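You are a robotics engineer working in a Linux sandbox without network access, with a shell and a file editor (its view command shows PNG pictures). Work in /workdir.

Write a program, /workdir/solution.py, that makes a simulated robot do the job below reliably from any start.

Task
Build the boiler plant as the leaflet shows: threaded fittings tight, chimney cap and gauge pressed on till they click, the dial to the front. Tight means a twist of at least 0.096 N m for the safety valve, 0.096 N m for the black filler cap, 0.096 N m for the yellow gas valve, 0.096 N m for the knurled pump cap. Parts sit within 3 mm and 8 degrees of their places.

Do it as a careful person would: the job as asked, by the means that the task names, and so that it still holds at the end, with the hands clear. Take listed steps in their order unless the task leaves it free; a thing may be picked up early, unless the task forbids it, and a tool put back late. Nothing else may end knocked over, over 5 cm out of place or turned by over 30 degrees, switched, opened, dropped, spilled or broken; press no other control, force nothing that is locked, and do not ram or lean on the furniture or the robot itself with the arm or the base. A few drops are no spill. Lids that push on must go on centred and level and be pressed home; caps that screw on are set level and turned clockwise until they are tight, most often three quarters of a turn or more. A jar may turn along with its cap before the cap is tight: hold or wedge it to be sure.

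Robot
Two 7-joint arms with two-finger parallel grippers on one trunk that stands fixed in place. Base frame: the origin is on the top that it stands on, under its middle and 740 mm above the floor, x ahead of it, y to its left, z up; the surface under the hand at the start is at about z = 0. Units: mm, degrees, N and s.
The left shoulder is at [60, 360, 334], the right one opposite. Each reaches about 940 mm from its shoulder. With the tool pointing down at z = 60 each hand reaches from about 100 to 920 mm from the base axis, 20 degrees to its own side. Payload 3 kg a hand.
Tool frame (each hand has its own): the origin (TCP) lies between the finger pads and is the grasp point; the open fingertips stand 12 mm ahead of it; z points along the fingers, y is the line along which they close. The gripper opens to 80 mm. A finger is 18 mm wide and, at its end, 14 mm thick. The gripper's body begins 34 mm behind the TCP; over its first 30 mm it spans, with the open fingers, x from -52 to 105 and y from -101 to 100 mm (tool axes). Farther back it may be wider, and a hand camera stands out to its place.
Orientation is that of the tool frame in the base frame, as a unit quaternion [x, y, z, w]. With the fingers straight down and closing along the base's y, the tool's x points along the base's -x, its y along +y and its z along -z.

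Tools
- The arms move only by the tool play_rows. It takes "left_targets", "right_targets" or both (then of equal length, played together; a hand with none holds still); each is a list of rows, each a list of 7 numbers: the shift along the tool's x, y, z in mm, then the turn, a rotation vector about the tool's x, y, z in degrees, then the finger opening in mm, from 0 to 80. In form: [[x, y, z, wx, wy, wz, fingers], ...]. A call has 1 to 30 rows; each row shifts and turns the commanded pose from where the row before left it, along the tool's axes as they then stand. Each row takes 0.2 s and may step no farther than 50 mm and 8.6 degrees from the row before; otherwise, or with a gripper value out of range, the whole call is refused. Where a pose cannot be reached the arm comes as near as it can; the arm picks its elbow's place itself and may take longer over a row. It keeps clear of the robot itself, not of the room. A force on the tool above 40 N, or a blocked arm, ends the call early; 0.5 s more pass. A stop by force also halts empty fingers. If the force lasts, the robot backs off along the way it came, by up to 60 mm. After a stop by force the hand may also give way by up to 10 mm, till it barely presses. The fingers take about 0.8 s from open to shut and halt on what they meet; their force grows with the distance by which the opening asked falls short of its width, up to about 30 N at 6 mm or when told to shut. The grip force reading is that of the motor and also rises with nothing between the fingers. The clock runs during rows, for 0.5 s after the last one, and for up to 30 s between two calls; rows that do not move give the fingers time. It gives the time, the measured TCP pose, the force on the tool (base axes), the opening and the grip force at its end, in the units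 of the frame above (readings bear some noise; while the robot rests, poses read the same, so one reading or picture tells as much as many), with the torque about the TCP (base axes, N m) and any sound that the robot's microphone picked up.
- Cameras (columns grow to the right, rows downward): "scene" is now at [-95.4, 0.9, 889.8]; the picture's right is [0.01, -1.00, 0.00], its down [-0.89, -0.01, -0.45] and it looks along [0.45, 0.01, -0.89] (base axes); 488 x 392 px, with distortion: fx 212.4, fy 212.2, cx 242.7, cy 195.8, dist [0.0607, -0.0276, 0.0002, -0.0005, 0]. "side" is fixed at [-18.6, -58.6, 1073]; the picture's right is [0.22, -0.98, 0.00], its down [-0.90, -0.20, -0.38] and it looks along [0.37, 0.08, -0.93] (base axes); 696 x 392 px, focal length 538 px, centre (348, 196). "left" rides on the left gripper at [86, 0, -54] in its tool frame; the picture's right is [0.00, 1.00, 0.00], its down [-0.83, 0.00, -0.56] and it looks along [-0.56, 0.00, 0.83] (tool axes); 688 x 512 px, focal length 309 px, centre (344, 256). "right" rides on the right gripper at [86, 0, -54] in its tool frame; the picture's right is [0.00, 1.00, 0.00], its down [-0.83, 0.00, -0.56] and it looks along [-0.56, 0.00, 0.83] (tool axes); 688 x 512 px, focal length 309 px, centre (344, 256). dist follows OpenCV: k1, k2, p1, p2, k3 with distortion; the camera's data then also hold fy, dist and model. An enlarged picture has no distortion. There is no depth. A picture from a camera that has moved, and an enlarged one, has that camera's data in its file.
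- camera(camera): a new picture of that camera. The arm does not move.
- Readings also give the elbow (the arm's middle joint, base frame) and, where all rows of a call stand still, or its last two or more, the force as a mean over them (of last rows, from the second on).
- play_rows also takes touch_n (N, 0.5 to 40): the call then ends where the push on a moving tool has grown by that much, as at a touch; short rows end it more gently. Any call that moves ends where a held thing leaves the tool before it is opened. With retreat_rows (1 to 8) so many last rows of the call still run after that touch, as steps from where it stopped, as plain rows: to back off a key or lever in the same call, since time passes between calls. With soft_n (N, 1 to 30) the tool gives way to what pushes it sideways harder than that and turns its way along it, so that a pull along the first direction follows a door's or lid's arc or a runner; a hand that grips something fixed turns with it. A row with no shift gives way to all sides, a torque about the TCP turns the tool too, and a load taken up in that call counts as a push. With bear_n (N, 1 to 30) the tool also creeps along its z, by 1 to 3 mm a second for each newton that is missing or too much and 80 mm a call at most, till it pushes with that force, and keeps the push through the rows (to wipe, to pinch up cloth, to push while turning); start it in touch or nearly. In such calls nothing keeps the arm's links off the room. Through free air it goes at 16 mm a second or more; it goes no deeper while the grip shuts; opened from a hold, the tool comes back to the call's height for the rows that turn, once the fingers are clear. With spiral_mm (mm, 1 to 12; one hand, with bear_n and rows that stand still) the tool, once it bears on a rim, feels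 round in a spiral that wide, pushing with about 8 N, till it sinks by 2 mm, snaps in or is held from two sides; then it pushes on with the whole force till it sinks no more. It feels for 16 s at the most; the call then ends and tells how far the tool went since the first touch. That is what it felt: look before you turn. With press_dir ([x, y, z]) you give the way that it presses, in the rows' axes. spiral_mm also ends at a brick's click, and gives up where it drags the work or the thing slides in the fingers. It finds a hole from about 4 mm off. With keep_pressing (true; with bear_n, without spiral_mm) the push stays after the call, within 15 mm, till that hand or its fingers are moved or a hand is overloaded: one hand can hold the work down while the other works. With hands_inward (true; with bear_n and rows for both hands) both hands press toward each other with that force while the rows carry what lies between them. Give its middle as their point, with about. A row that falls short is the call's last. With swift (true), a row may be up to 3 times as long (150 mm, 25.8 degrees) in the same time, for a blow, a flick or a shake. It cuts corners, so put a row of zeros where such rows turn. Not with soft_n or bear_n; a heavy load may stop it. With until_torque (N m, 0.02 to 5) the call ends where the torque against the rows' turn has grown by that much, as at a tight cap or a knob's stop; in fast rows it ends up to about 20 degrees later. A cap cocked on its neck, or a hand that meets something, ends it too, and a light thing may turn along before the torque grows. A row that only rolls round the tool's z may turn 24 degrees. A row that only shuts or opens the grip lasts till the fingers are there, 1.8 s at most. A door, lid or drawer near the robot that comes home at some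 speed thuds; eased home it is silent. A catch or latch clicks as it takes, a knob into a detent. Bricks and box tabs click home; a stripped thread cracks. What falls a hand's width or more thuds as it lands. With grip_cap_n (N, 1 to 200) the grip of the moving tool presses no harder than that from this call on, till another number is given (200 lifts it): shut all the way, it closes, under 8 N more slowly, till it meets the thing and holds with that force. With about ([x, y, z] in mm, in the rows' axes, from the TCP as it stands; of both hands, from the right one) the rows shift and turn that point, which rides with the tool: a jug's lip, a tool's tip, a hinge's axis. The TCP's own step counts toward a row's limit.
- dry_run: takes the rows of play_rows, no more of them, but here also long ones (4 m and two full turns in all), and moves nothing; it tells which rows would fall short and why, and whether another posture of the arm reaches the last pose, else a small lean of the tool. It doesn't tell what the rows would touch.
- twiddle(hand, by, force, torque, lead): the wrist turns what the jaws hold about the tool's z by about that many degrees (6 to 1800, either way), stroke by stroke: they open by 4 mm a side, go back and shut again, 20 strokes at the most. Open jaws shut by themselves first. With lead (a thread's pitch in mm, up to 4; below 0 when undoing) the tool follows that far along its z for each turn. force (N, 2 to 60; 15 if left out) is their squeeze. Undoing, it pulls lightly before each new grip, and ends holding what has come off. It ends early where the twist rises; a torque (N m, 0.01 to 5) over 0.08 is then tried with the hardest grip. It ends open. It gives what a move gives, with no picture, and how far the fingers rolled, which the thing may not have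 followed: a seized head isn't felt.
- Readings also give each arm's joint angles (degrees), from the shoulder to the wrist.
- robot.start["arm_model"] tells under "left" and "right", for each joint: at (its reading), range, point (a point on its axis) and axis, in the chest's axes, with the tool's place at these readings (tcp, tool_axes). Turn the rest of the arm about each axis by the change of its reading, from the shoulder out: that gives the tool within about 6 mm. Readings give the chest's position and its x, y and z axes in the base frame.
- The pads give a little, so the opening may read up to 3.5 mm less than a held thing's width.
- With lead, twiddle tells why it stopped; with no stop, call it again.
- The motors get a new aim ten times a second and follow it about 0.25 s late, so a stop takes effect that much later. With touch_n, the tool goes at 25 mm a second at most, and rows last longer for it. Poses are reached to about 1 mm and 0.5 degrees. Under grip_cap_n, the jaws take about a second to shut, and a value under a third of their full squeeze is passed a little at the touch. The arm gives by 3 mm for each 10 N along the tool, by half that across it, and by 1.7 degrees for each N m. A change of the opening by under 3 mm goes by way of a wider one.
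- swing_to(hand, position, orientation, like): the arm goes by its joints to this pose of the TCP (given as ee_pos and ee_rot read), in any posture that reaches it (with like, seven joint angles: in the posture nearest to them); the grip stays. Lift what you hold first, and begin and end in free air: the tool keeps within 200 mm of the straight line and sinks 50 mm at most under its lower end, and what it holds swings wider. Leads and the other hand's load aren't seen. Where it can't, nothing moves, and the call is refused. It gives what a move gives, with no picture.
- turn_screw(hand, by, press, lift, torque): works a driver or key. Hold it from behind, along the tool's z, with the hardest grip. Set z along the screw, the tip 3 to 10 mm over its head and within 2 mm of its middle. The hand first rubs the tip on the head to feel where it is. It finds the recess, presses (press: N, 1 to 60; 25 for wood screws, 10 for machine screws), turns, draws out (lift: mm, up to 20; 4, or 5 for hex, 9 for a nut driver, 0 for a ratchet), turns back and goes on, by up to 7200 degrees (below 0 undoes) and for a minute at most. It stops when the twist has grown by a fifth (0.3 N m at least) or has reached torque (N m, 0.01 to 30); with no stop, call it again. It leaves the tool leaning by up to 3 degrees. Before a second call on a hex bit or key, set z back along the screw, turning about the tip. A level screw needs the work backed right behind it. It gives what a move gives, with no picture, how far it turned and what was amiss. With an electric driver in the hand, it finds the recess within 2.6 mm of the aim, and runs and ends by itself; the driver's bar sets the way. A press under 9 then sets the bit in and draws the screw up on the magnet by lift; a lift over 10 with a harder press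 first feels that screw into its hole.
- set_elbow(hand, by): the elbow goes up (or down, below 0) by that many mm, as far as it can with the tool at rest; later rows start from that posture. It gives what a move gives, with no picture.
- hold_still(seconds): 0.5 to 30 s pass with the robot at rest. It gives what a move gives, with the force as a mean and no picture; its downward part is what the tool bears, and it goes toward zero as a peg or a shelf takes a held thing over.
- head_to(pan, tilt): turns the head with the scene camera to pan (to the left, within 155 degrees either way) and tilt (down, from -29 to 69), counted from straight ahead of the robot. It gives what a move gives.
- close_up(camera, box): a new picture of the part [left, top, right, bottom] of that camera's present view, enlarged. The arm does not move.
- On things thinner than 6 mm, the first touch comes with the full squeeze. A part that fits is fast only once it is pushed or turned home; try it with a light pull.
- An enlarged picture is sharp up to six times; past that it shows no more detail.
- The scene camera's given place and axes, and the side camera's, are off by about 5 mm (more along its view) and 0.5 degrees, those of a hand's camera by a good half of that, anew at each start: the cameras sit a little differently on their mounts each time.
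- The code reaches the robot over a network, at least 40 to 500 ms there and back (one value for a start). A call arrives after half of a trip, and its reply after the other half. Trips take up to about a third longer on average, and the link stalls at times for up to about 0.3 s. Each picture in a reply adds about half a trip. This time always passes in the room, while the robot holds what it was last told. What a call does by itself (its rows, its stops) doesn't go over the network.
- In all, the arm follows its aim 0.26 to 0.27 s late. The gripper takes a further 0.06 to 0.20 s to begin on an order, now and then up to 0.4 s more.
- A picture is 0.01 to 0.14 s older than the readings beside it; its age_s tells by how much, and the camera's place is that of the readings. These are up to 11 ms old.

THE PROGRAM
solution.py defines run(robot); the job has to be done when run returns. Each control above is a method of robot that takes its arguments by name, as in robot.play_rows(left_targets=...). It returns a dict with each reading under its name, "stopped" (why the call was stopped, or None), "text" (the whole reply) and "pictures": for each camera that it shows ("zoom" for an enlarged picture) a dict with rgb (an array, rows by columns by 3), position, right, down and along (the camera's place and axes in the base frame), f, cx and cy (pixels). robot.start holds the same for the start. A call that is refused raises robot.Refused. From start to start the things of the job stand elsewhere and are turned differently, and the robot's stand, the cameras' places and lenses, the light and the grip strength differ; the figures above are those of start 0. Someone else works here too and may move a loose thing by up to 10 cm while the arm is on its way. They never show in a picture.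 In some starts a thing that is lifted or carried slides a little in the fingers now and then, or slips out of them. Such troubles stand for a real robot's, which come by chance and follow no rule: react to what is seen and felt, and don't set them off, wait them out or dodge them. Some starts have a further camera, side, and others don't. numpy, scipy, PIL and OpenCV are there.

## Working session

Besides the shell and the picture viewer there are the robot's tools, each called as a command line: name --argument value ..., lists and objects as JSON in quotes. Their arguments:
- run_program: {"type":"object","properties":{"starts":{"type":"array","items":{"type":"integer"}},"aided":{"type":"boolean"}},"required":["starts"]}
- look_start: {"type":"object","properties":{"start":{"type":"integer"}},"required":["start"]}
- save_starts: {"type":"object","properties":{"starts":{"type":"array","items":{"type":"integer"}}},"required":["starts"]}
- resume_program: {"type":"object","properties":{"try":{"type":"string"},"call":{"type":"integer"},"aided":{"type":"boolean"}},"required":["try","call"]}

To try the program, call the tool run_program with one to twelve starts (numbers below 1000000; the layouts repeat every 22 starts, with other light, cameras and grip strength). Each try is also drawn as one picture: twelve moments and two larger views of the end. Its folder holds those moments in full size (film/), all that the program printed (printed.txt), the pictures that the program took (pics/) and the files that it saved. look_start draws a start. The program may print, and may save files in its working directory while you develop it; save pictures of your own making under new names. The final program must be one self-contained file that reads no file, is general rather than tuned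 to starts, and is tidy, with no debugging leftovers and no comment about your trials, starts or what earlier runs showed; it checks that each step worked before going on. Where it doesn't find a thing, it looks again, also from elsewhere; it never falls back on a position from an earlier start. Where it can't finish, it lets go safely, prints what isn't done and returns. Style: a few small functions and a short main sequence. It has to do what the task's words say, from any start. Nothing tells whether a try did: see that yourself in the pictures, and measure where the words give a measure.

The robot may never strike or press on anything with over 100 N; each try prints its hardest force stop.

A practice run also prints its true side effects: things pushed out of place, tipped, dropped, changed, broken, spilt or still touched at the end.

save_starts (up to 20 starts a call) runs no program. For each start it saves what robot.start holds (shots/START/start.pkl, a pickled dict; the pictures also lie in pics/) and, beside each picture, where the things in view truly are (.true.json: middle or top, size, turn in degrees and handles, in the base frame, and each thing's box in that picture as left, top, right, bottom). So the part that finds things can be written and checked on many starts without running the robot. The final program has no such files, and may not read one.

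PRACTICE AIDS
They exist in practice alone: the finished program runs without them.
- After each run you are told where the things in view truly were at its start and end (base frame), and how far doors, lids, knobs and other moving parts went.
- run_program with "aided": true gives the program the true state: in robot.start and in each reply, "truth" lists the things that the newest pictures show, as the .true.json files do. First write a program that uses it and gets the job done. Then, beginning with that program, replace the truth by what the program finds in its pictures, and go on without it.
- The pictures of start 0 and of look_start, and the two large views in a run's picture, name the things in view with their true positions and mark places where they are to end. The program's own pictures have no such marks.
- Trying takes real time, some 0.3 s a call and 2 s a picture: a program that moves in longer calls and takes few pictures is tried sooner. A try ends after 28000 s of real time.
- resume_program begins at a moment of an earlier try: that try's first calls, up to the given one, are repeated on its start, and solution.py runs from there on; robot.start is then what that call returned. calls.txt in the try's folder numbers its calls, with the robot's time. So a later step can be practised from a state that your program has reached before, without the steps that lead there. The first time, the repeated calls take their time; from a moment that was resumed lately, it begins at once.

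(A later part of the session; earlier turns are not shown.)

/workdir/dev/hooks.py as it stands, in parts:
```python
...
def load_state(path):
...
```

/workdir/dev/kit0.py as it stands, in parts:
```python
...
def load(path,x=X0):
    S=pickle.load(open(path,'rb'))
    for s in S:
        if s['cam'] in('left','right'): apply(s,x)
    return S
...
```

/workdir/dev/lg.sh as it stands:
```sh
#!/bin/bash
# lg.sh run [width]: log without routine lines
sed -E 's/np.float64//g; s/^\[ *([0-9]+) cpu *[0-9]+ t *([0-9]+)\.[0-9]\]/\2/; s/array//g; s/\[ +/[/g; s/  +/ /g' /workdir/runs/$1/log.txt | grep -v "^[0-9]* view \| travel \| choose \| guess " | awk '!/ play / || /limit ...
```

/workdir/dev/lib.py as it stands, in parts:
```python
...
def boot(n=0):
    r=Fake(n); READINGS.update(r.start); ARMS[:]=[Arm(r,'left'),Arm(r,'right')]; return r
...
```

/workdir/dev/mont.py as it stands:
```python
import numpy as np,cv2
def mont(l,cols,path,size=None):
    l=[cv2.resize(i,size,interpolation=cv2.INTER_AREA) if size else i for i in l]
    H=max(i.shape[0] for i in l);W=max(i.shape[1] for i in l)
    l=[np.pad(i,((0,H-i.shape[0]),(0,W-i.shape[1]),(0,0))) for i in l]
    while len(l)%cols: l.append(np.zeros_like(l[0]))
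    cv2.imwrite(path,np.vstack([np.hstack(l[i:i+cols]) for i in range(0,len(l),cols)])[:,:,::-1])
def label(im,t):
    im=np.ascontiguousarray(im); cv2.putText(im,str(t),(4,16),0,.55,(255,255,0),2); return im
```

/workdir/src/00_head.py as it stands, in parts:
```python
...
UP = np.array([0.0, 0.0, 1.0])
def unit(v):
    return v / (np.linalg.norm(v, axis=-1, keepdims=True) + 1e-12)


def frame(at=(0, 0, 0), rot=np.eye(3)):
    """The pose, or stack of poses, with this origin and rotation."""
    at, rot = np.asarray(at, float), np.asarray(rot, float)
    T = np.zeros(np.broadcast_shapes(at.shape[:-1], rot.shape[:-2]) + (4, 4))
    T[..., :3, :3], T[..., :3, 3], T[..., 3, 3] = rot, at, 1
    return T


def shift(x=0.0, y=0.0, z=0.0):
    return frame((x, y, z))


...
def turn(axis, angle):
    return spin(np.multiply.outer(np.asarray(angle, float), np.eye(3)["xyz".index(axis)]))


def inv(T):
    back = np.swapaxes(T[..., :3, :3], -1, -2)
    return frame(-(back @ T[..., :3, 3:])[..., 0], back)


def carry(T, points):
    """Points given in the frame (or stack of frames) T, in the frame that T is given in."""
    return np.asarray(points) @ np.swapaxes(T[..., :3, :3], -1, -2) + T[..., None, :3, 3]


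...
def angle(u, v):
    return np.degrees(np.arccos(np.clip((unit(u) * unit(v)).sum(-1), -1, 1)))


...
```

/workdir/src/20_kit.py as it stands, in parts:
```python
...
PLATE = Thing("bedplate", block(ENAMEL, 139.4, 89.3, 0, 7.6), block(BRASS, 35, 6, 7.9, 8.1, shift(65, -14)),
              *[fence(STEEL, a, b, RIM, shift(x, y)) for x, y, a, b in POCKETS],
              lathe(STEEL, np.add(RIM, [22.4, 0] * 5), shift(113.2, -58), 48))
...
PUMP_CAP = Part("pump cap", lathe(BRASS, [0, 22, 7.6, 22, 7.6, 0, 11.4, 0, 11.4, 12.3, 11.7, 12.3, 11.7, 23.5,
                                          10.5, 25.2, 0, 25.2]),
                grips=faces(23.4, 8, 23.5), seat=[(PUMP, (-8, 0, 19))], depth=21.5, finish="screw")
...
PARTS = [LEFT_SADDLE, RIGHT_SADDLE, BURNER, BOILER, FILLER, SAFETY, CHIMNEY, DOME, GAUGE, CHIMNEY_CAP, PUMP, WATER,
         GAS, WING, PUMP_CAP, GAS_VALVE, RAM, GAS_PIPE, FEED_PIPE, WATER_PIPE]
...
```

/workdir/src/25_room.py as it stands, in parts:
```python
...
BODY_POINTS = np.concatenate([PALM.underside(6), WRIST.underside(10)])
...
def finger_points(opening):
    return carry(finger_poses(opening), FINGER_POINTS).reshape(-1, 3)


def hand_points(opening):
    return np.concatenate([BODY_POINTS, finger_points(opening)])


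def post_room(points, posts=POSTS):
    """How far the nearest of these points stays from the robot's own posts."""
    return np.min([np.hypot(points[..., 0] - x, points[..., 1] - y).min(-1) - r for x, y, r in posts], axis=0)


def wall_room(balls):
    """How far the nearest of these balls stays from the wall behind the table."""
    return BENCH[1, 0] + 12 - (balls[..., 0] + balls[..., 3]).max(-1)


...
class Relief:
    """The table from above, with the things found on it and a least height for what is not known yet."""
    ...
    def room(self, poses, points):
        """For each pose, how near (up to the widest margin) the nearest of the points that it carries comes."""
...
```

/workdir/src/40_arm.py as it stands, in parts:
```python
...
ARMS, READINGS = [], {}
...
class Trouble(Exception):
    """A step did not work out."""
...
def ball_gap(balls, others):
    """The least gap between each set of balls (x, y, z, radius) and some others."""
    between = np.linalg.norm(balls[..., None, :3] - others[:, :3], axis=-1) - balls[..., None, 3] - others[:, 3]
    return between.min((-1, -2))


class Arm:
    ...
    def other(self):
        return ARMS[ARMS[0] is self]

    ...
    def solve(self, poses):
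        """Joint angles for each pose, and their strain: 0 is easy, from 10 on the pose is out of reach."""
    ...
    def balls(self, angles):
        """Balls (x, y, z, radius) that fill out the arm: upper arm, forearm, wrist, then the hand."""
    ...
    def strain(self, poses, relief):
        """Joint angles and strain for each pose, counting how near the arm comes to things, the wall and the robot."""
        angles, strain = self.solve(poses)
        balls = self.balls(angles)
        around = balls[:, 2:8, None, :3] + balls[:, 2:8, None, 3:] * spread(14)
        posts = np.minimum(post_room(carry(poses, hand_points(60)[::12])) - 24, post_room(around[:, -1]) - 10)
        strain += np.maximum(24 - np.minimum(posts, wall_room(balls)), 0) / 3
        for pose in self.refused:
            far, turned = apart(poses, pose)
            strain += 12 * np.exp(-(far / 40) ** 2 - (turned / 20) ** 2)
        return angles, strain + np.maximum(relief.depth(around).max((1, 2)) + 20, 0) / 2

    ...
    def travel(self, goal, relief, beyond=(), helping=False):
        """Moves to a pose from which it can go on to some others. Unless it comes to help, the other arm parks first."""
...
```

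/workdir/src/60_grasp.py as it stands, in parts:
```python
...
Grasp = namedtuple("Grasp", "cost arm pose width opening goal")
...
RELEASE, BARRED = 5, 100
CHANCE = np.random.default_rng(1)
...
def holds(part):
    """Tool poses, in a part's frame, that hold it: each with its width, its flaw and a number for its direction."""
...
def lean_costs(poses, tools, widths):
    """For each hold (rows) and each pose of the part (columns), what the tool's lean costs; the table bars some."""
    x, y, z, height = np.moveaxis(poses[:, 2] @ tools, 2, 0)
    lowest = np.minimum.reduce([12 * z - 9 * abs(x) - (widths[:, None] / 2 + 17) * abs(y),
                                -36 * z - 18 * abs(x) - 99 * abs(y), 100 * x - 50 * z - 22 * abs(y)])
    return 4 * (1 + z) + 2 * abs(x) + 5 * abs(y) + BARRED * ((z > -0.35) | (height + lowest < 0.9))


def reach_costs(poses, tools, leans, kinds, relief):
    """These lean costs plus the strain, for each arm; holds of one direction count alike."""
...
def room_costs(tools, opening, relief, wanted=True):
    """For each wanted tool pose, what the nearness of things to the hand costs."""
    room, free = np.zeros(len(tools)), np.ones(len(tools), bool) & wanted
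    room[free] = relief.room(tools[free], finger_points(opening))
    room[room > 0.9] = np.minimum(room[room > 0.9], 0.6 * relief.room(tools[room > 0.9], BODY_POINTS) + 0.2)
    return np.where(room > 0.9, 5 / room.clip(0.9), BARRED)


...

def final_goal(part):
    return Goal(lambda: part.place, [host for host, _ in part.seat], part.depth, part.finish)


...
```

```bash
cd /workdir; dev/lg.sh 017_start10 150 | grep -v "hover\|inspect\|aligned" | awk '!/ play /||/stop|row|sound/' | head -90
```

```text
18 PLAN gas tank 3.07 right 46 62 [-0. -0. 27.3] 0.00 ['bedplate']
45 gripped gas tank 45.6 46 -0.60 0.06 0.60 24.9
66 sight gas tank 0.53 494 [-0.61 0.26 0.18] [0.01 -0.16 0.15] | bedplate 0.48 d[-0.49 0.31 0.37] tilt 0.2 yaw 0.0
69 sight gas tank 0.52 486 [0.26 0.02 -0.08] [-0.07 0.07 0.01] | bedplate 0.52 d[0.06 0.1 0.12] tilt 0.1 yaw -0.1
80 lowered gas tank [0.15 0.89 5.2 ]
87 spiral gas tank [-0.75 0.79 0.5 ]
96 placed gas tank 0.57 d[-0.57 -0.26 0.39] tilt 0.1 yaw -0.1
104 PLAN gas valve 6.27 left 23.40 39.40 [0.14 -0.21 27.13] 10.00 ['gas tank']
126 gripped gas valve 21.9 23.40 -0.34 0.47 -0.43 25.6
137 sight gas valve 0.49 331 [0.2 -0.07 -0.14] [-1. -0. -0.32] | gas tank 0.56 d[-0.16 -0.16 -0.47] tilt 0.1 yaw 0.1
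140 sight gas valve 0.49 327 [-0.22 -0.1 0.2 ] [-0.2 0.12 0.02] | gas tank 0.52 d[0.07 -0.24 -0.13] tilt 0.1 yaw -0.1
150 lowered gas valve [0.76 -0.13 3.14]
152 pressed [0.86 -0.13 3.04]
152 window 90
158 stroke 0 90.33 90.33 z 2.94 torque 0.04
170 stroke 1 90.17 180.50 z 2.64 torque -0.02
182 stroke 2 90.39 270.89 z 1.74 torque 0.02
194 stroke 3 90.20 361.09 z 1.14 torque 0.01
206 stroke 4 89.83 450.92 z 0.44 torque 0.02
218 stroke 5 90.29 541.21 z -0.46 torque -0.01
231 stroke 6 89.97 631.18 z -0.66 torque -0.02
239 more 1.64 torque 0.03
241 more 2.25 torque 0.02
243 more 2.02 torque -0.00
245 more 1.79 torque -0.02
254 placed gas valve 0.38 d[-0.03 -0.13 1.72] tilt 0.4 yaw -7.6
262 PLAN pump 5.59 left 37.70 53.70 [31.45 0.79 42.31] 5.00 ['bedplate']
273 gripped pump 37.7 37.70 0.59 0.36 -0.47 24.8
287 sight pump 0.52 630 [0.33 -0.42 0.55] [-0.18 -0.13 -0.12] | bedplate 0.57 d[-0.71 -0.8 -0.56] tilt 0.2 yaw -0.1
290 sight pump 0.53 624 [-0.04 -0.14 -0.08] [0.04 0.14 0.01] | bedplate 0.56 d[-0.07 -0.08 -0.16] tilt 0.0 yaw 0.0
299 lowered pump [-0.52 -0.32 0.56]
307 placed pump 0.60 d[0.67 -0.2 0.43] tilt 0.3 yaw 0.0
315 PLAN wing valve 9.02 left 12.20 28.20 [-0. 0. 20.95] 0.00 ['pump']
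331 gripped wing valve 11.1 12.20 0.84 0.29 0.34 25.1
348 sight wing valve 0.50 187 [-0.49 -0.3 -0.01] [-0.04 -0.18 0.03] | pump 0.55 d[0.46 0.04 -0.26] tilt 0.0 yaw 0.1
351 sight wing valve 0.56 185 [-0.28 0.01 0.35] [-0.06 0.03 -0.01] | pump 0.52 d[0.05 -0.31 -0.17] tilt 0.1 yaw 0.2
364 lowered wing valve [0.11 0.3 -0.8 ]
372 placed wing valve 0.53 d[-0.65 0.07 -0.87] tilt 0.5 yaw 0.2
392 PLAN pump cap 4.88 left 23.40 39.40 [0.2 -0.37 20.52] 5.00 ['pump']
416 gripped pump cap 22.1 23.40 -0.61 0.38 -0.33 24.6
429 sight pump cap 0.29 256 [0.1 -0.02 -0.08] [-0.06 0.51 -0.02] | pump 0.52 d[0.66 0.28 -0.34] tilt 0.0 yaw -0.2
432 sight pump cap 0.30 257 [0.3 0.01 -0.02] [-0.16 -0.23 0.01] | pump 0.51 d[0.03 0.01 -0.17] tilt 0.1 yaw 0.0
443 lowered pump cap [-0.04 -0.01 4.95]
445 pressed [-0.04 -0.01 4.95]
445 window 75
451 stroke 0 74.92 74.92 z 4.75 torque 0.02
462 stroke 1 75.02 149.94 z 4.65 torque 0.03
473 stroke 2 75.18 225.12 z 3.25 torque -0.01
484 stroke 3 75.08 300.19 z 2.75 torque -0.03
496 stroke 4 75.34 375.53 z 1.95 torque 0.05
507 stroke 5 74.57 450.10 z 0.85 torque -0.01
518 stroke 6 75.28 525.38 z -0.25 torque -0.03
530 stroke 7 75.24 600.62 z -1.15 torque 0.02
541 stroke 8 74.92 675.54 z -1.55 torque 0.05
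549 more 2.11 torque -0.01
551 more 1.95 torque -0.03
553 more 1.91 torque -0.02
555 more 2.01 torque 0.01
564 placed pump cap 0.43 d[0.05 0.06 3.05] tilt 0.4 yaw -7.3
```

```bash
cd /workdir && dev/lg.sh 017_start0 170 | grep -v "hover\|inspect\|aligned\|sight" | head -60
```

```text
19 PLAN left saddle 6.75 right 19.70 35.70 [0. 0.36 32.49] 10.00 ['bedplate']
25 DRY right 39 [209. 384. 42.] (row 17: the arm would meet the other arm; short by 12.0 mm and 2.0 degrees; no clear posture reaches the last pose from here; it does wit
25 TROUBLE the right arm cannot get where it should
37 PLAN left saddle 14.02 left 19.70 35.70 [0. 0.03 34.21] 45.00 ['bedplate']
50 gripped left saddle 19.6 19.70 0.06 0.50 -0.86 30.1
81 lowered left saddle [-0.26 0.21 0.3 ]
90 placed left saddle 0.49 d[0.08 0.01 -0.38] tilt 0.4 yaw 0.7
99 PLAN right saddle 3.96 right 59.50 75.50 [0. -0. 33.49] 0.00 ['bedplate']
120 gripped right saddle 60.3 59.50 -0.62 -0.57 0.38 29.8
145 lowered right saddle [0.25 0.41 -0.64]
156 placed right saddle 0.38 d[-0.11 -0.13 -0.31] tilt 0.1 yaw 0.8
176 PLAN boiler 7.40 left 56.90 72.90 [-1.72 0. 38.15] 10.00 ['left saddle', 'right saddle']
189 gripped boiler 55.6 56.90 0.01 0.59 0.58 29.8
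215 lowered boiler [0.18 -0.02 0.67]
224 placed boiler 0.47 d[-0.2 0.84 0.93] tilt 0.1 yaw -0.0
232 PLAN chimney 2.97 right 23.80 39.80 [-0. -0. 39.82] 0.00 ['boiler']
251 gripped chimney 23.3 23.80 0.17 -0.77 -0.73 30.2
278 lowered chimney [0.23 0.94 0.86]
287 placed chimney 0.60 d[0.68 0.53 0.6 ] tilt 0.1 yaw 0.2
296 PLAN chimney cap 10.70 left 30.60 46.60 [-0.17 0.34 15.89] 5.00 ['chimney']
318 gripped chimney cap 27.6 30.60 0.04 -0.58 -0.76 30.2
347 lowered chimney cap [0.76 0.18 1.21]
349 pressed 5 [0.86 -1.02 0.81] [-0.74, 1.37, 4.95]
351 pressed 10 [0.66 -0.92 -0.19] [-1.39, 1.46, 8.01]
353 pressed 15 [0.96 -1.22 -0.29] [-1.54, 2.2, 14.05]
355 pressed 20 [0.96 -1.52 -1.29] [-1.28, 2.57, 18.45]
357 pressed 25 [1.16 -2.02 -1.49] [-1.34, 3.44, 23.98]
359 pressed 30 [1.36 -2.02 -1.59] [-1.87, 3.88, 29.22]
370 placed chimney cap 0.57 d[-0.14 0.15 -0.28] tilt 0.2 yaw -0.1
387 PLAN gauge 2.88 left 13.40 29.40 [-0. 0. 51.46] 0.00 ['boiler']
409 gripped gauge 12.5 13.40 0.45 0.44 0.90 30.4
435 lowered gauge [0.32 -0.08 0.75]
437 pressed 5 [0.42 -0.08 0.75] [-1.0, -1.04, 3.96]
439 pressed 10 [0.82 0.02 0.55] [-2.09, 0.7, 9.54]
442 pressed 15 [0.82 -0.08 0.55] [-2.58, 2.22, 14.4]
444 pressed 20 [1.32 -0.18 0.55] [-4.06, 3.97, 18.85]
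446 pressed 25 [1.32 -0.38 0.35] [-4.3, 5.76, 24.4]
448 pressed 30 [1.42 -0.48 0.05] [-5.61, 7.51, 29.26]
457 placed gauge 0.39 d[0.06 -0.44 -1.01] tilt 0.3 yaw 1.0
465 PLAN dome 4.73 left 30 46 [0. 0. 17.02] 0.00 ['boiler']
478 gripped dome 28.6 30 0.94 -0.77 -1.05 29.9
506 lowered dome [-0.21 -0.08 0.14]
516 placed dome 0.50 d[-0.03 0.21 -0.14] tilt 0.4 yaw -0.3
```

```bash
cd /workdir && grep -h -B3 -A3 "lowered gauge\|lowered chimney cap" runs/017_start0/log.txt | cut -c22-230; grep -hi "sound\|click\|thud" runs/017*/log.txt | cut -c22-250 | head; echo; dev/lg.sh 017_start3 150 | grep -v "hover\|inspect\|aligned\|sight" | awk '!/ play /||/stop|row|sound/' | head -60; grep -i "click\|sound" runs/017_start0/calls.txt | head -5
```

```text
]   play l 4  [426.6  67.9 179. ] F [ 0.5  0.8 -0.6] T [ 0.03  0.01 -0.02] w 27.3 
] aligned [ 0.56 -0.02  8.91] [ 0.07  0.13 -0.06]
]   play l 8 {'touch_n': 5} [426.8  68.1 171.3] F [-1.4  0.1  0.7] T [0.   0.01 0.  ] w 27.3 row 8: touch; 
] lowered chimney cap [0.76 0.18 1.21]
]   play l 6 {'bear_n': 5, 'press_dir': [0.1004775262639445, 0.0033401837101040485, 0.9949337213546743]} [426.9  66.9 170.9] F [-0.8  0.8  5.8] T [0.03 0.07 0.01] w 27.3 
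] pressed 5 [ 0.86 -1.02  0.81] [-0.74, 1.37, 4.95]
]   play l 6 {'bear_n': 10, 'press_dir': [0.1004775262639445, 0.0033401837101040485, 0.9949337213546743]} [426.7  67.  169.9] F [-1.5  2.   9.3] T [ 0.05  0.09 -0.04] w 27.3  heard: snap

]   play l 4  [426.9 -80.  160.3] F [ 0.2 -1.3 -0.1] T [0.03 0.04 0.02] w 12.5 
] aligned [ 0.42 -1.08  9.45] [0.15 0.34 0.15]
]   play l 8 {'touch_n': 5} [426.8 -79.  151.6] F [-0.5 -0.1  0.7] T [-0.16 -0.02  0.  ] w 12.5 row 8: touch;  heard: snap
] lowered gauge [ 0.32 -0.08  0.75]
]   play l 6 {'bear_n': 5, 'press_dir': [-0.011453397314472362, 0.014029711624818227, 0.9998359799895589]} [426.9 -79.  151.6] F [-0.9 -2.6  5.6] T [-0.23 -0.03  0.  ] w 12.5 
] pressed 5 [ 0.42 -0.08  0.75] [-1.0, -1.04, 3.96]
]   play l 6 {'bear_n': 10, 'press_dir': [-0.011453397314472362, 0.014029711624818227, 0.9998359799895589]} [427.3 -78.9 151.4] F [-3.   0.5 11.3] T [-0.12  0.05  0.03] w 12.5 

21 PLAN left saddle 3.60 right 19.70 35.70 [-0. -0. 35.24] 0.00 ['bedplate']
42 gripped left saddle 19.3 19.70 1.42 -0.04 -0.09 35.2
73 lowered left saddle [0.32 -0.06 5.73]
79 spiral left saddle [0.72 -1.26 1.13]
89 placed left saddle 0.40 d[0.46 0.33 -0.24] tilt 0.3 yaw 0.1
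98 PLAN right saddle 3.69 right 19.70 35.70 [-0. -1.32 32.14] 5.00 ['bedplate']
109 gripped right saddle 19.7 19.70 -0.09 -0.16 0.07 34.9
135 lowered right saddle [-0.13 -0.48 0.94]
144 placed right saddle 0.51 d[-0.54 -1.03 -0. ] tilt 0.4 yaw -0.3
159 PLAN boiler 6.78 left 56.90 72.90 [-1.72 0. 38.15] 10.00 ['left saddle', 'right saddle']
171 gripped boiler 55.7 56.90 -0.90 -1.35 0.50 34.8
197 lowered boiler [-0.94 0.3 1.3 ]
206 placed boiler 0.53 d[0.11 -0.04 0.53] tilt 0.2 yaw -0.3
226 PLAN filler cap 5.51 left 19.30 35.30 [0. -0. 16.4] 0.00 ['boiler']
237 DRY left 36 [254. -356. 28.] (row 16: the arm would meet the other arm; short by 26.0 mm and 3.0 degrees; another posture of the arm reaches the l
237 TROUBLE the left arm cannot get where it should
249 PLAN filler cap 6.90 left 19.30 35.30 [0. 0. 16.4] 0.00 ['boiler']
259 DRY left 35 [254. -356. 28.] (row 16: the arm would meet the other arm; short by 20.0 mm and 3.0 degrees; another posture of the arm reaches the l
259 TROUBLE the left arm cannot get where it should
271 PLAN filler cap 8.82 left 19.30 35.30 [-0. -0. 18.42] 20.00 ['boiler']
296 gripped filler cap 17.6 19.30 -0.20 0.22 1.00 35.0
324 lowered filler cap [-0.32 0.78 2.58]
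325 pressed [-0.02 0.08 2.68]
325 window 90
332 stroke 0 90.51 90.51 z 2.28 torque 0.01
344 stroke 1 90.12 180.63 z 1.58 torque -0.01
357 stroke 2 90.23 270.86 z 2.08 torque 0.01
370 stroke 3 89.67 360.53 z 1.28 torque -0.00
382 stroke 4 90.12 450.65 z 0.08 torque 0.02
395 stroke 5 90.25 540.90 z -1.52 torque 0.05
408 stroke 6 90.35 631.24 z -3.22 torque 0.06
417 more 2.02 torque 0.05
419 more 1.82 torque -0.01
421 more 2.19 torque -0.02
423 more 1.91 torque -0.00
432 placed filler cap 0.47 d[-0.02 0.09 1.63] tilt 0.8 yaw -6.6
449 PLAN safety valve 3.73 right 13.80 29.80 [-0. -0. 33.29] 0.00 ['boiler']
460 gripped safety valve 12.9 13.80 -0.05 -0.82 -1.05 35.0
486 lowered safety valve [0.43 -0.1 3.29]
488 pressed [0.53 -0.1 3.29]
488 window 90
494 stroke 0 90.20 90.20 z 3.09 torque 0.03
507 stroke 1 90.19 180.39 z 2.79 torque -0.00
519 stroke 2 89.90 270.29 z 1.89 torque -0.03
532 stroke 3 90.08 360.37 z 0.59 torque -0.02
545 stroke 4 90.37 450.75 z -0.71 torque 0.04
558 stroke 5 90.13 540.87 z -1.11 torque -0.01
570 stroke 6 90.17 631.05 z -3.51 torque 0.03
579 more 1.81 torque 0.04
580 more 2.13 torque -0.02
582 more 1.88 torque -0.01
584 more 2.29 torque 0.02
594 placed safety valve 0.13 d[-0.52 -0. -1.75] tilt 0.9 yaw -8.0
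```

```bash
cd /workdir && grep -ho "heard.*" runs/01[57]*/log.txt | sort | uniq -c
cat > /tmp/a.py <<'EOF'
exec(open('/workdir/dev/lib.py').read())
import re
boot(3); L,R=ARMS
D=pickle.load(open('data/dry.pkl','rb')); pts=hand_points(60)
out={}
for k,(P,t) in enumerate(D):
    m=re.search(r'short: row (\d+).*?\(row \d+: ([^;]*); short by ([\d.]+)',t)
    if not m or k%4==2: continue
    r=int(m[1])-1; why=m[2][-9:]; sh=float(m[3])
    if r<2 or 'ould' in why: continue
    post=[(60, 360), (60, 360), (0, 0), (60, -360)][k%4]
    p=P[r].copy(); p[:3,3]+=unit(P[r-1,:3,3]-P[r,:3,3])*min(sh,10)
    a,s=L.solve(p[None]); b=L.balls(a)[0][4:]
    g=(np.linalg.norm(b[:,:3]-[*post,334],axis=1)-b[:,3]).min()
    out.setdefault((k%4==3,why),[]).append((round(g),round(post_room(carry(p,pts))+80),round(s[0])))
for k,v in out.items(): print(k,sorted(v))
EOF
export OMP_NUM_THREADS=1 OPENBLAS_NUM_THREADS=1; python3 /tmp/a.py
```

```text
      2 heard: snap
(True, 'other arm') [(107, 94, 0), (118, 141, 0), (123, 117, 0), (126, 79, 0), (126, 106, 106), (127, 74, 0), (128, 56, 0), (130, 77, 0), (132, 107, 0), (132, 115, 0), (133, 97, 0), (134, 82, 0), (134, 109, 0), (141, 79, 0), (141, 108, 0), (142, 89, 0), (144, 99, 0), (163, 112, 0)]
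(True, "ot's body") [(119, 79, 0), (121, 109, 0), (141, 40, 0), (142, 71, 0), (146, 73, 0), (148, 88, 0), (154, 103, 0), (155, 98, 0), (155, 103, 0), (160, 95, 0), (163, 69, 106), (164, 101, 0), (169, 100, 106), (169, 102, 0), (174, 102, 0), (180, 103, 0), (182, 81, 0), (182, 100, 0), (186, 100, 0)]
(False, "ot's body") [(116, 82, 112), (123, 49, 112), (123, 65, 107), (123, 75, 112), (123, 82, 106), (123, 91, 106), (123, 94, 106), (123, 95, 106), (123, 96, 106), (123, 104, 108), (123, 108, 112), (123, 110, 113), (123, 121, 106), (123, 123, 112), (123, 146, 106), (123, 163, 106), (123, 169, 106), (123, 188, 106)]
```

```bash
cd /workdir && python3 - <<'EOF'
p='src/40_arm.py'; s=open(p).read()
s=s.replace('''        strain += np.maximum(24 - np.minimum(posts, wall_room(balls)), 0) / 3
''','''        shoulder = ball_gap(balls, np.array([[*self.other.joints[1], 138]]))
        strain += np.maximum(24 - np.min([posts, shoulder, wall_room(balls)], axis=0), 0) / 3
''')
open(p,'w').write(s)
p='src/60_grasp.py'; s=open(p).read()
s=s.replace('''def final_goal(part):''','''def turning_grasp(part, whim):
    """The grasp that gives a part to be screwed the best strokes, and how many degrees each may have."""
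    (widths, flaws, kinds, tools), relief = holds(part), Relief([part])
    stances = frame(part.pose[:3, 3]) @ turn("z", range(0, -360, -4))
    leans = lean_costs(stances, tools, widths) + flaws[:, None]
    keep = np.argsort(leans[:, 0] + whim * CHANCE.random(len(leans)))[:120]
    costs = reach_costs(stances, tools[keep], leans[keep], kinds[keep], relief)
    costs += [room_costs(stances @ tools[k], widths[k] + RELEASE + 1, relief) for k in keep]
    strokes = np.arange(4, 113, 4)
    worst = np.maximum.accumulate([np.roll(costs, -k, -1) for k in range(len(strokes) + 1)])[1:]
    total = worst + (180 / strokes)[:, None, None, None]
    stroke, side, k, stance = np.unravel_index(total.argmin(), total.shape)
    if total.min() > BARRED:
        raise Trouble(f"there is no room to turn the {part.name}")
    pose, width = inv(part.pose) @ stances[stance] @ tools[keep[k]], widths[keep[k]]
    return Grasp(total.min(), ARMS[side], pose, width, width + RELEASE + 1, None), strokes[stroke]


def final_goal(part):''')
open(p,'w').write(s)
EOF
cat > /tmp/a.py <<'EOF'
exec(open('/workdir/dev/lib.py').read())
boot(3); print(ARMS[0].joints.round())
for n in (0,2,5,19):
  load_state(f'data/state{n}.pkl')
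  for p in PARTS: p.pose=None
  for p in PARTS:
    p.pose=p.place
    if p.finish=='screw':
        p.pose=shift(z=1)@p.pose
        t=time.process_time(); g,s=turning_grasp(p,0); T=inv(PLATE.pose)@p.pose@g.pose
        print(n,p.name,'%.1f'%g.cost,g.arm.side,s,g.pose[:3,3],'tilt %.0f'%angle(T[:3,2],-UP),'x',T[:3,0],'%.1fs'%(time.process_time()-t))
EOF
export OMP_NUM_THREADS=1 OPENBLAS_NUM_THREADS=1; python3 /tmp/a.py
```

```text
[[ 60. 360. 334.]
 [ 60. 360. 334.]
 [119. 340. 644.]
 [194. 308. 627.]
 [546. 157. 540.]
 [546. 157. 540.]
 [626. 122. 433.]]
0 filler cap 5.8 left 100 [-0.  -0.  16.4] tilt 0 x [-0.64 -0.77  0.  ] 2.3s
0 safety valve 4.5 left 112 [ 0. -0. 35.] tilt 0 x [ 0. -1.  0.] 1.5s
0 pump cap 30.9 right 8 [-0.02  0.02 22.57] tilt 15 x [ 0.72 -0.64 -0.26] 1.9s
0 gas valve 6.2 left 108 [-0.    0.   25.61] tilt 0 x [ 0.59 -0.81  0.  ] 1.9s
2 filler cap 5.9 right 96 [-0.  -0.  16.4] tilt 0 x [-0.69 -0.72  0.  ] 1.5s
2 safety valve 4.5 right 112 [ 0.  0. 35.] tilt 0 x [ 0.53  0.85 -0.  ] 1.2s
2 pump cap 30.8 left 8 [-0.02  0.02 22.57] tilt 15 x [ 0.72 -0.64 -0.26] 2.0s
2 gas valve 9.1 left 56 [-0.03  0.01 25.62] tilt 20 x [ 0.82 -0.47 -0.34] 2.6s
5 filler cap 5.9 right 96 [ 0.   0.  16.4] tilt 0 x [ 0.68  0.73 -0.  ] 2.7s
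5 safety valve 4.5 right 112 [ 0.  0. 35.] tilt 0 x [0.05 1.   0.  ] 2.3s
5 pump cap 30.8 left 8 [-0.02  0.02 22.57] tilt 15 x [ 0.73 -0.63 -0.26] 3.2s
5 gas valve 5.6 right 108 [-0.    0.   25.61] tilt 0 x [ 0.6 -0.8 -0. ] 2.6s
19 filler cap 5.9 left 96 [-0.  -0.  16.4] tilt 0 x [-0.67 -0.74  0.  ] 2.6s
19 safety valve 4.5 left 112 [-0. -0. 35.] tilt 0 x [-1. -0. -0.] 2.4s
19 pump cap 31.0 left 8 [-2.22 -2.47 19.64] tilt 20 x [0.63 0.7  0.34] 3.4s
19 gas valve 7.1 left 112 [ 1.49 -1.25 26.54] tilt 20 x [-0.72  0.6   0.34] 1.6s
```

```bash
cd /workdir && python3 - <<'EOF'
p='src/60_grasp.py'; s=open(p).read()
a=s.index('def turning_grasp'); b=s.index('def final_goal')
s=s[:a]+'''def turning_grasp(part, whim):
    """The grasp that gives a part to be screwed the best strokes, and how many degrees each may have."""
    (widths, flaws, kinds, tools), relief = holds(part), Relief([part])
    stances, strokes = frame(part.pose[:3, 3]) @ turn("z", range(0, -360, -3)), np.arange(3, 112, 3)
    leans = lean_costs(stances, tools, widths) + (flaws + whim * CHANCE.random(len(flaws)))[:, None]
    best, limit = None, 40

    def totals(costs):
        worst = np.maximum.accumulate([np.roll(costs, -k, -1) for k in range(len(strokes) + 1)])[1:]
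        return worst.T + 150 / strokes

    for k in np.argsort(leans[:, 0]):
        if leans[k, 0] + 3 > limit:
            break
        costs = leans[k] + room_costs(stances @ tools[k], widths[k] + RELEASE, relief)
        for arm in ARMS if totals(costs).min() < limit - 0.3 else []:
            strain = arm.strain(stances @ tools[k], relief)[1]
            total = totals(costs + strain + BARRED * (strain > 8))
            if total.min() < limit:
                (stance, stroke), limit = np.unravel_index(total.argmin(), total.shape), total.min()
                pose = inv(part.pose) @ stances[stance] @ tools[k]
                best = Grasp(limit, arm, pose, widths[k], widths[k] + RELEASE, None), strokes[stroke]
    if not best:
        raise Trouble(f"there is no room to turn the {part.name}")
    return best


'''+s[b:]
open(p,'w').write(s)
EOF
sed -i 's/shift(z=1)@/shift(z=2.5)@/; s/(0,2,5,19)/(0,19)/' /tmp/a.py; export OMP_NUM_THREADS=1 OPENBLAS_NUM_THREADS=1; python3 /tmp/a.py | tail -8
```

```text
0 filler cap 5.5 left 99 [-0.  -0.  16.4] tilt 0 x [-0.67 -0.74  0.  ] 0.5s
0 safety valve 4.2 left 111 [ 0.   -0.   33.29] tilt 0 x [ 0. -1.  0.] 0.2s
0 pump cap 16.5 left 21 [ 0.91 -0.52 28.15] tilt 40 x [-0.66  0.38  0.64] 15.7s
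0 gas valve 5.9 right 78 [-0.    0.   25.61] tilt 0 x [ 0.59 -0.81  0.  ] 0.1s
19 filler cap 5.5 left 99 [ 0.   0.  16.4] tilt 0 x [ 0.67  0.74 -0.  ] 0.1s
19 safety valve 4.2 left 111 [-0.   -0.   33.29] tilt 0 x [-1. -0. -0.] 0.1s
19 pump cap 15.6 left 21 [ 1.1  -0.63 25.62] tilt 40 x [-0.66  0.38  0.64] 14.5s
19 gas valve 7.2 left 111 [-0.03  0.01 25.62] tilt 20 x [-0.81  0.47  0.34] 2.9s
```

```bash
cd /workdir && cat > /tmp/b.py <<'EOF'
exec(open('/workdir/dev/lib.py').read())
boot(3); load_state('data/state0.pkl')
for p in PARTS: p.pose=None
for p in PARTS[:PARTS.index(PUMP_CAP)+1]: p.pose=p.place
part=PUMP_CAP; part.pose=shift(z=2.5)@part.pose
(widths, flaws, kinds, tools), relief = holds(part), Relief([part])
st=frame(part.pose[:3,3])@turn('z',range(0,-360,-3)); out=[]
for k in np.nonzero((flaws<7)&(tools[:,2,2]<-.6))[0]:
    f=relief.room(st@tools[k],finger_points(widths[k]+4)); b=relief.room(st@tools[k],BODY_POINTS)
    r=[]
    for mf,mb in ((.9,1.9),(1.9,4.9)):
        ok=(f>mf)&(b>mb); run=np.minimum.accumulate([np.roll(ok,-j) for j in range(40)]).sum(0).max()
        r.append(3*(run-1))
    ax=carry(inv(tools[k]),[[0,0,16]])[0]
    out.append((r[0],r[1],round(flaws[k],1),round(np.degrees(np.arcsin(tools[k][2,0]))),ax.round(1)[::2].tolist()))
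for key in (0,1):
    out.sort(key=lambda o:-o[key]); front=[]
    for o in out:
        if not any(p[2]<=o[2] and abs(p[3])<=abs(o[3]) for p in front): front.append(o)
    print(key); [print('  ',*o) for o in front[:16]]
EOF
export OMP_NUM_THREADS=1 OPENBLAS_NUM_THREADS=1; time python3 /tmp/b.py
```

```text
0
   33 27 6.2 -45 [8.8, 11.8]
   30 18 6.4 -40 [8.8, 11.8]
   30 18 6.1 45 [-8.8, 10.0]
   27 18 6.2 -40 [7.0, 11.8]
   27 15 6.2 -35 [5.2, 11.8]
   24 15 4.5 -45 [7.0, 10.0]
   24 18 4.5 -40 [7.0, 10.0]
   24 18 6.1 -35 [7.0, 11.8]
   24 15 4.6 -35 [5.2, 10.0]
   24 15 6.1 -30 [5.3, 11.7]
   24 15 4.6 -30 [5.3, 10.0]
   24 15 6.0 -25 [5.3, 11.7]
   21 18 4.3 -45 [7.0, 8.2]
   21 12 4.1 -40 [7.0, 8.2]
   21 12 3.5 -40 [5.2, 8.2]
   21 12 4.4 -35 [7.0, 10.0]
1
   33 27 6.2 -45 [8.8, 11.8]
   30 18 6.4 -40 [8.8, 11.8]
   30 18 6.1 45 [-8.8, 10.0]
   27 18 6.2 -40 [7.0, 11.8]
   24 18 4.5 -40 [7.0, 10.0]
   24 18 6.1 -35 [7.0, 11.8]
   21 18 4.3 -45 [7.0, 8.2]
   24 15 4.6 -35 [5.2, 10.0]
   24 15 6.1 -30 [5.3, 11.7]
   24 15 4.6 -30 [5.3, 10.0]
   24 15 6.0 -25 [5.3, 11.7]
   21 15 3.4 -35 [5.2, 8.2]
   21 12 6.1 -20 [3.5, 11.7]
   18 12 3.5 -30 [5.3, 8.2]
   18 12 4.7 -25 [5.3, 9.9]
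   21 9 6.5 -15 [-1.9, 11.7]
real	0m16.702s
user	0m16.520s
sys	0m0.172s
```

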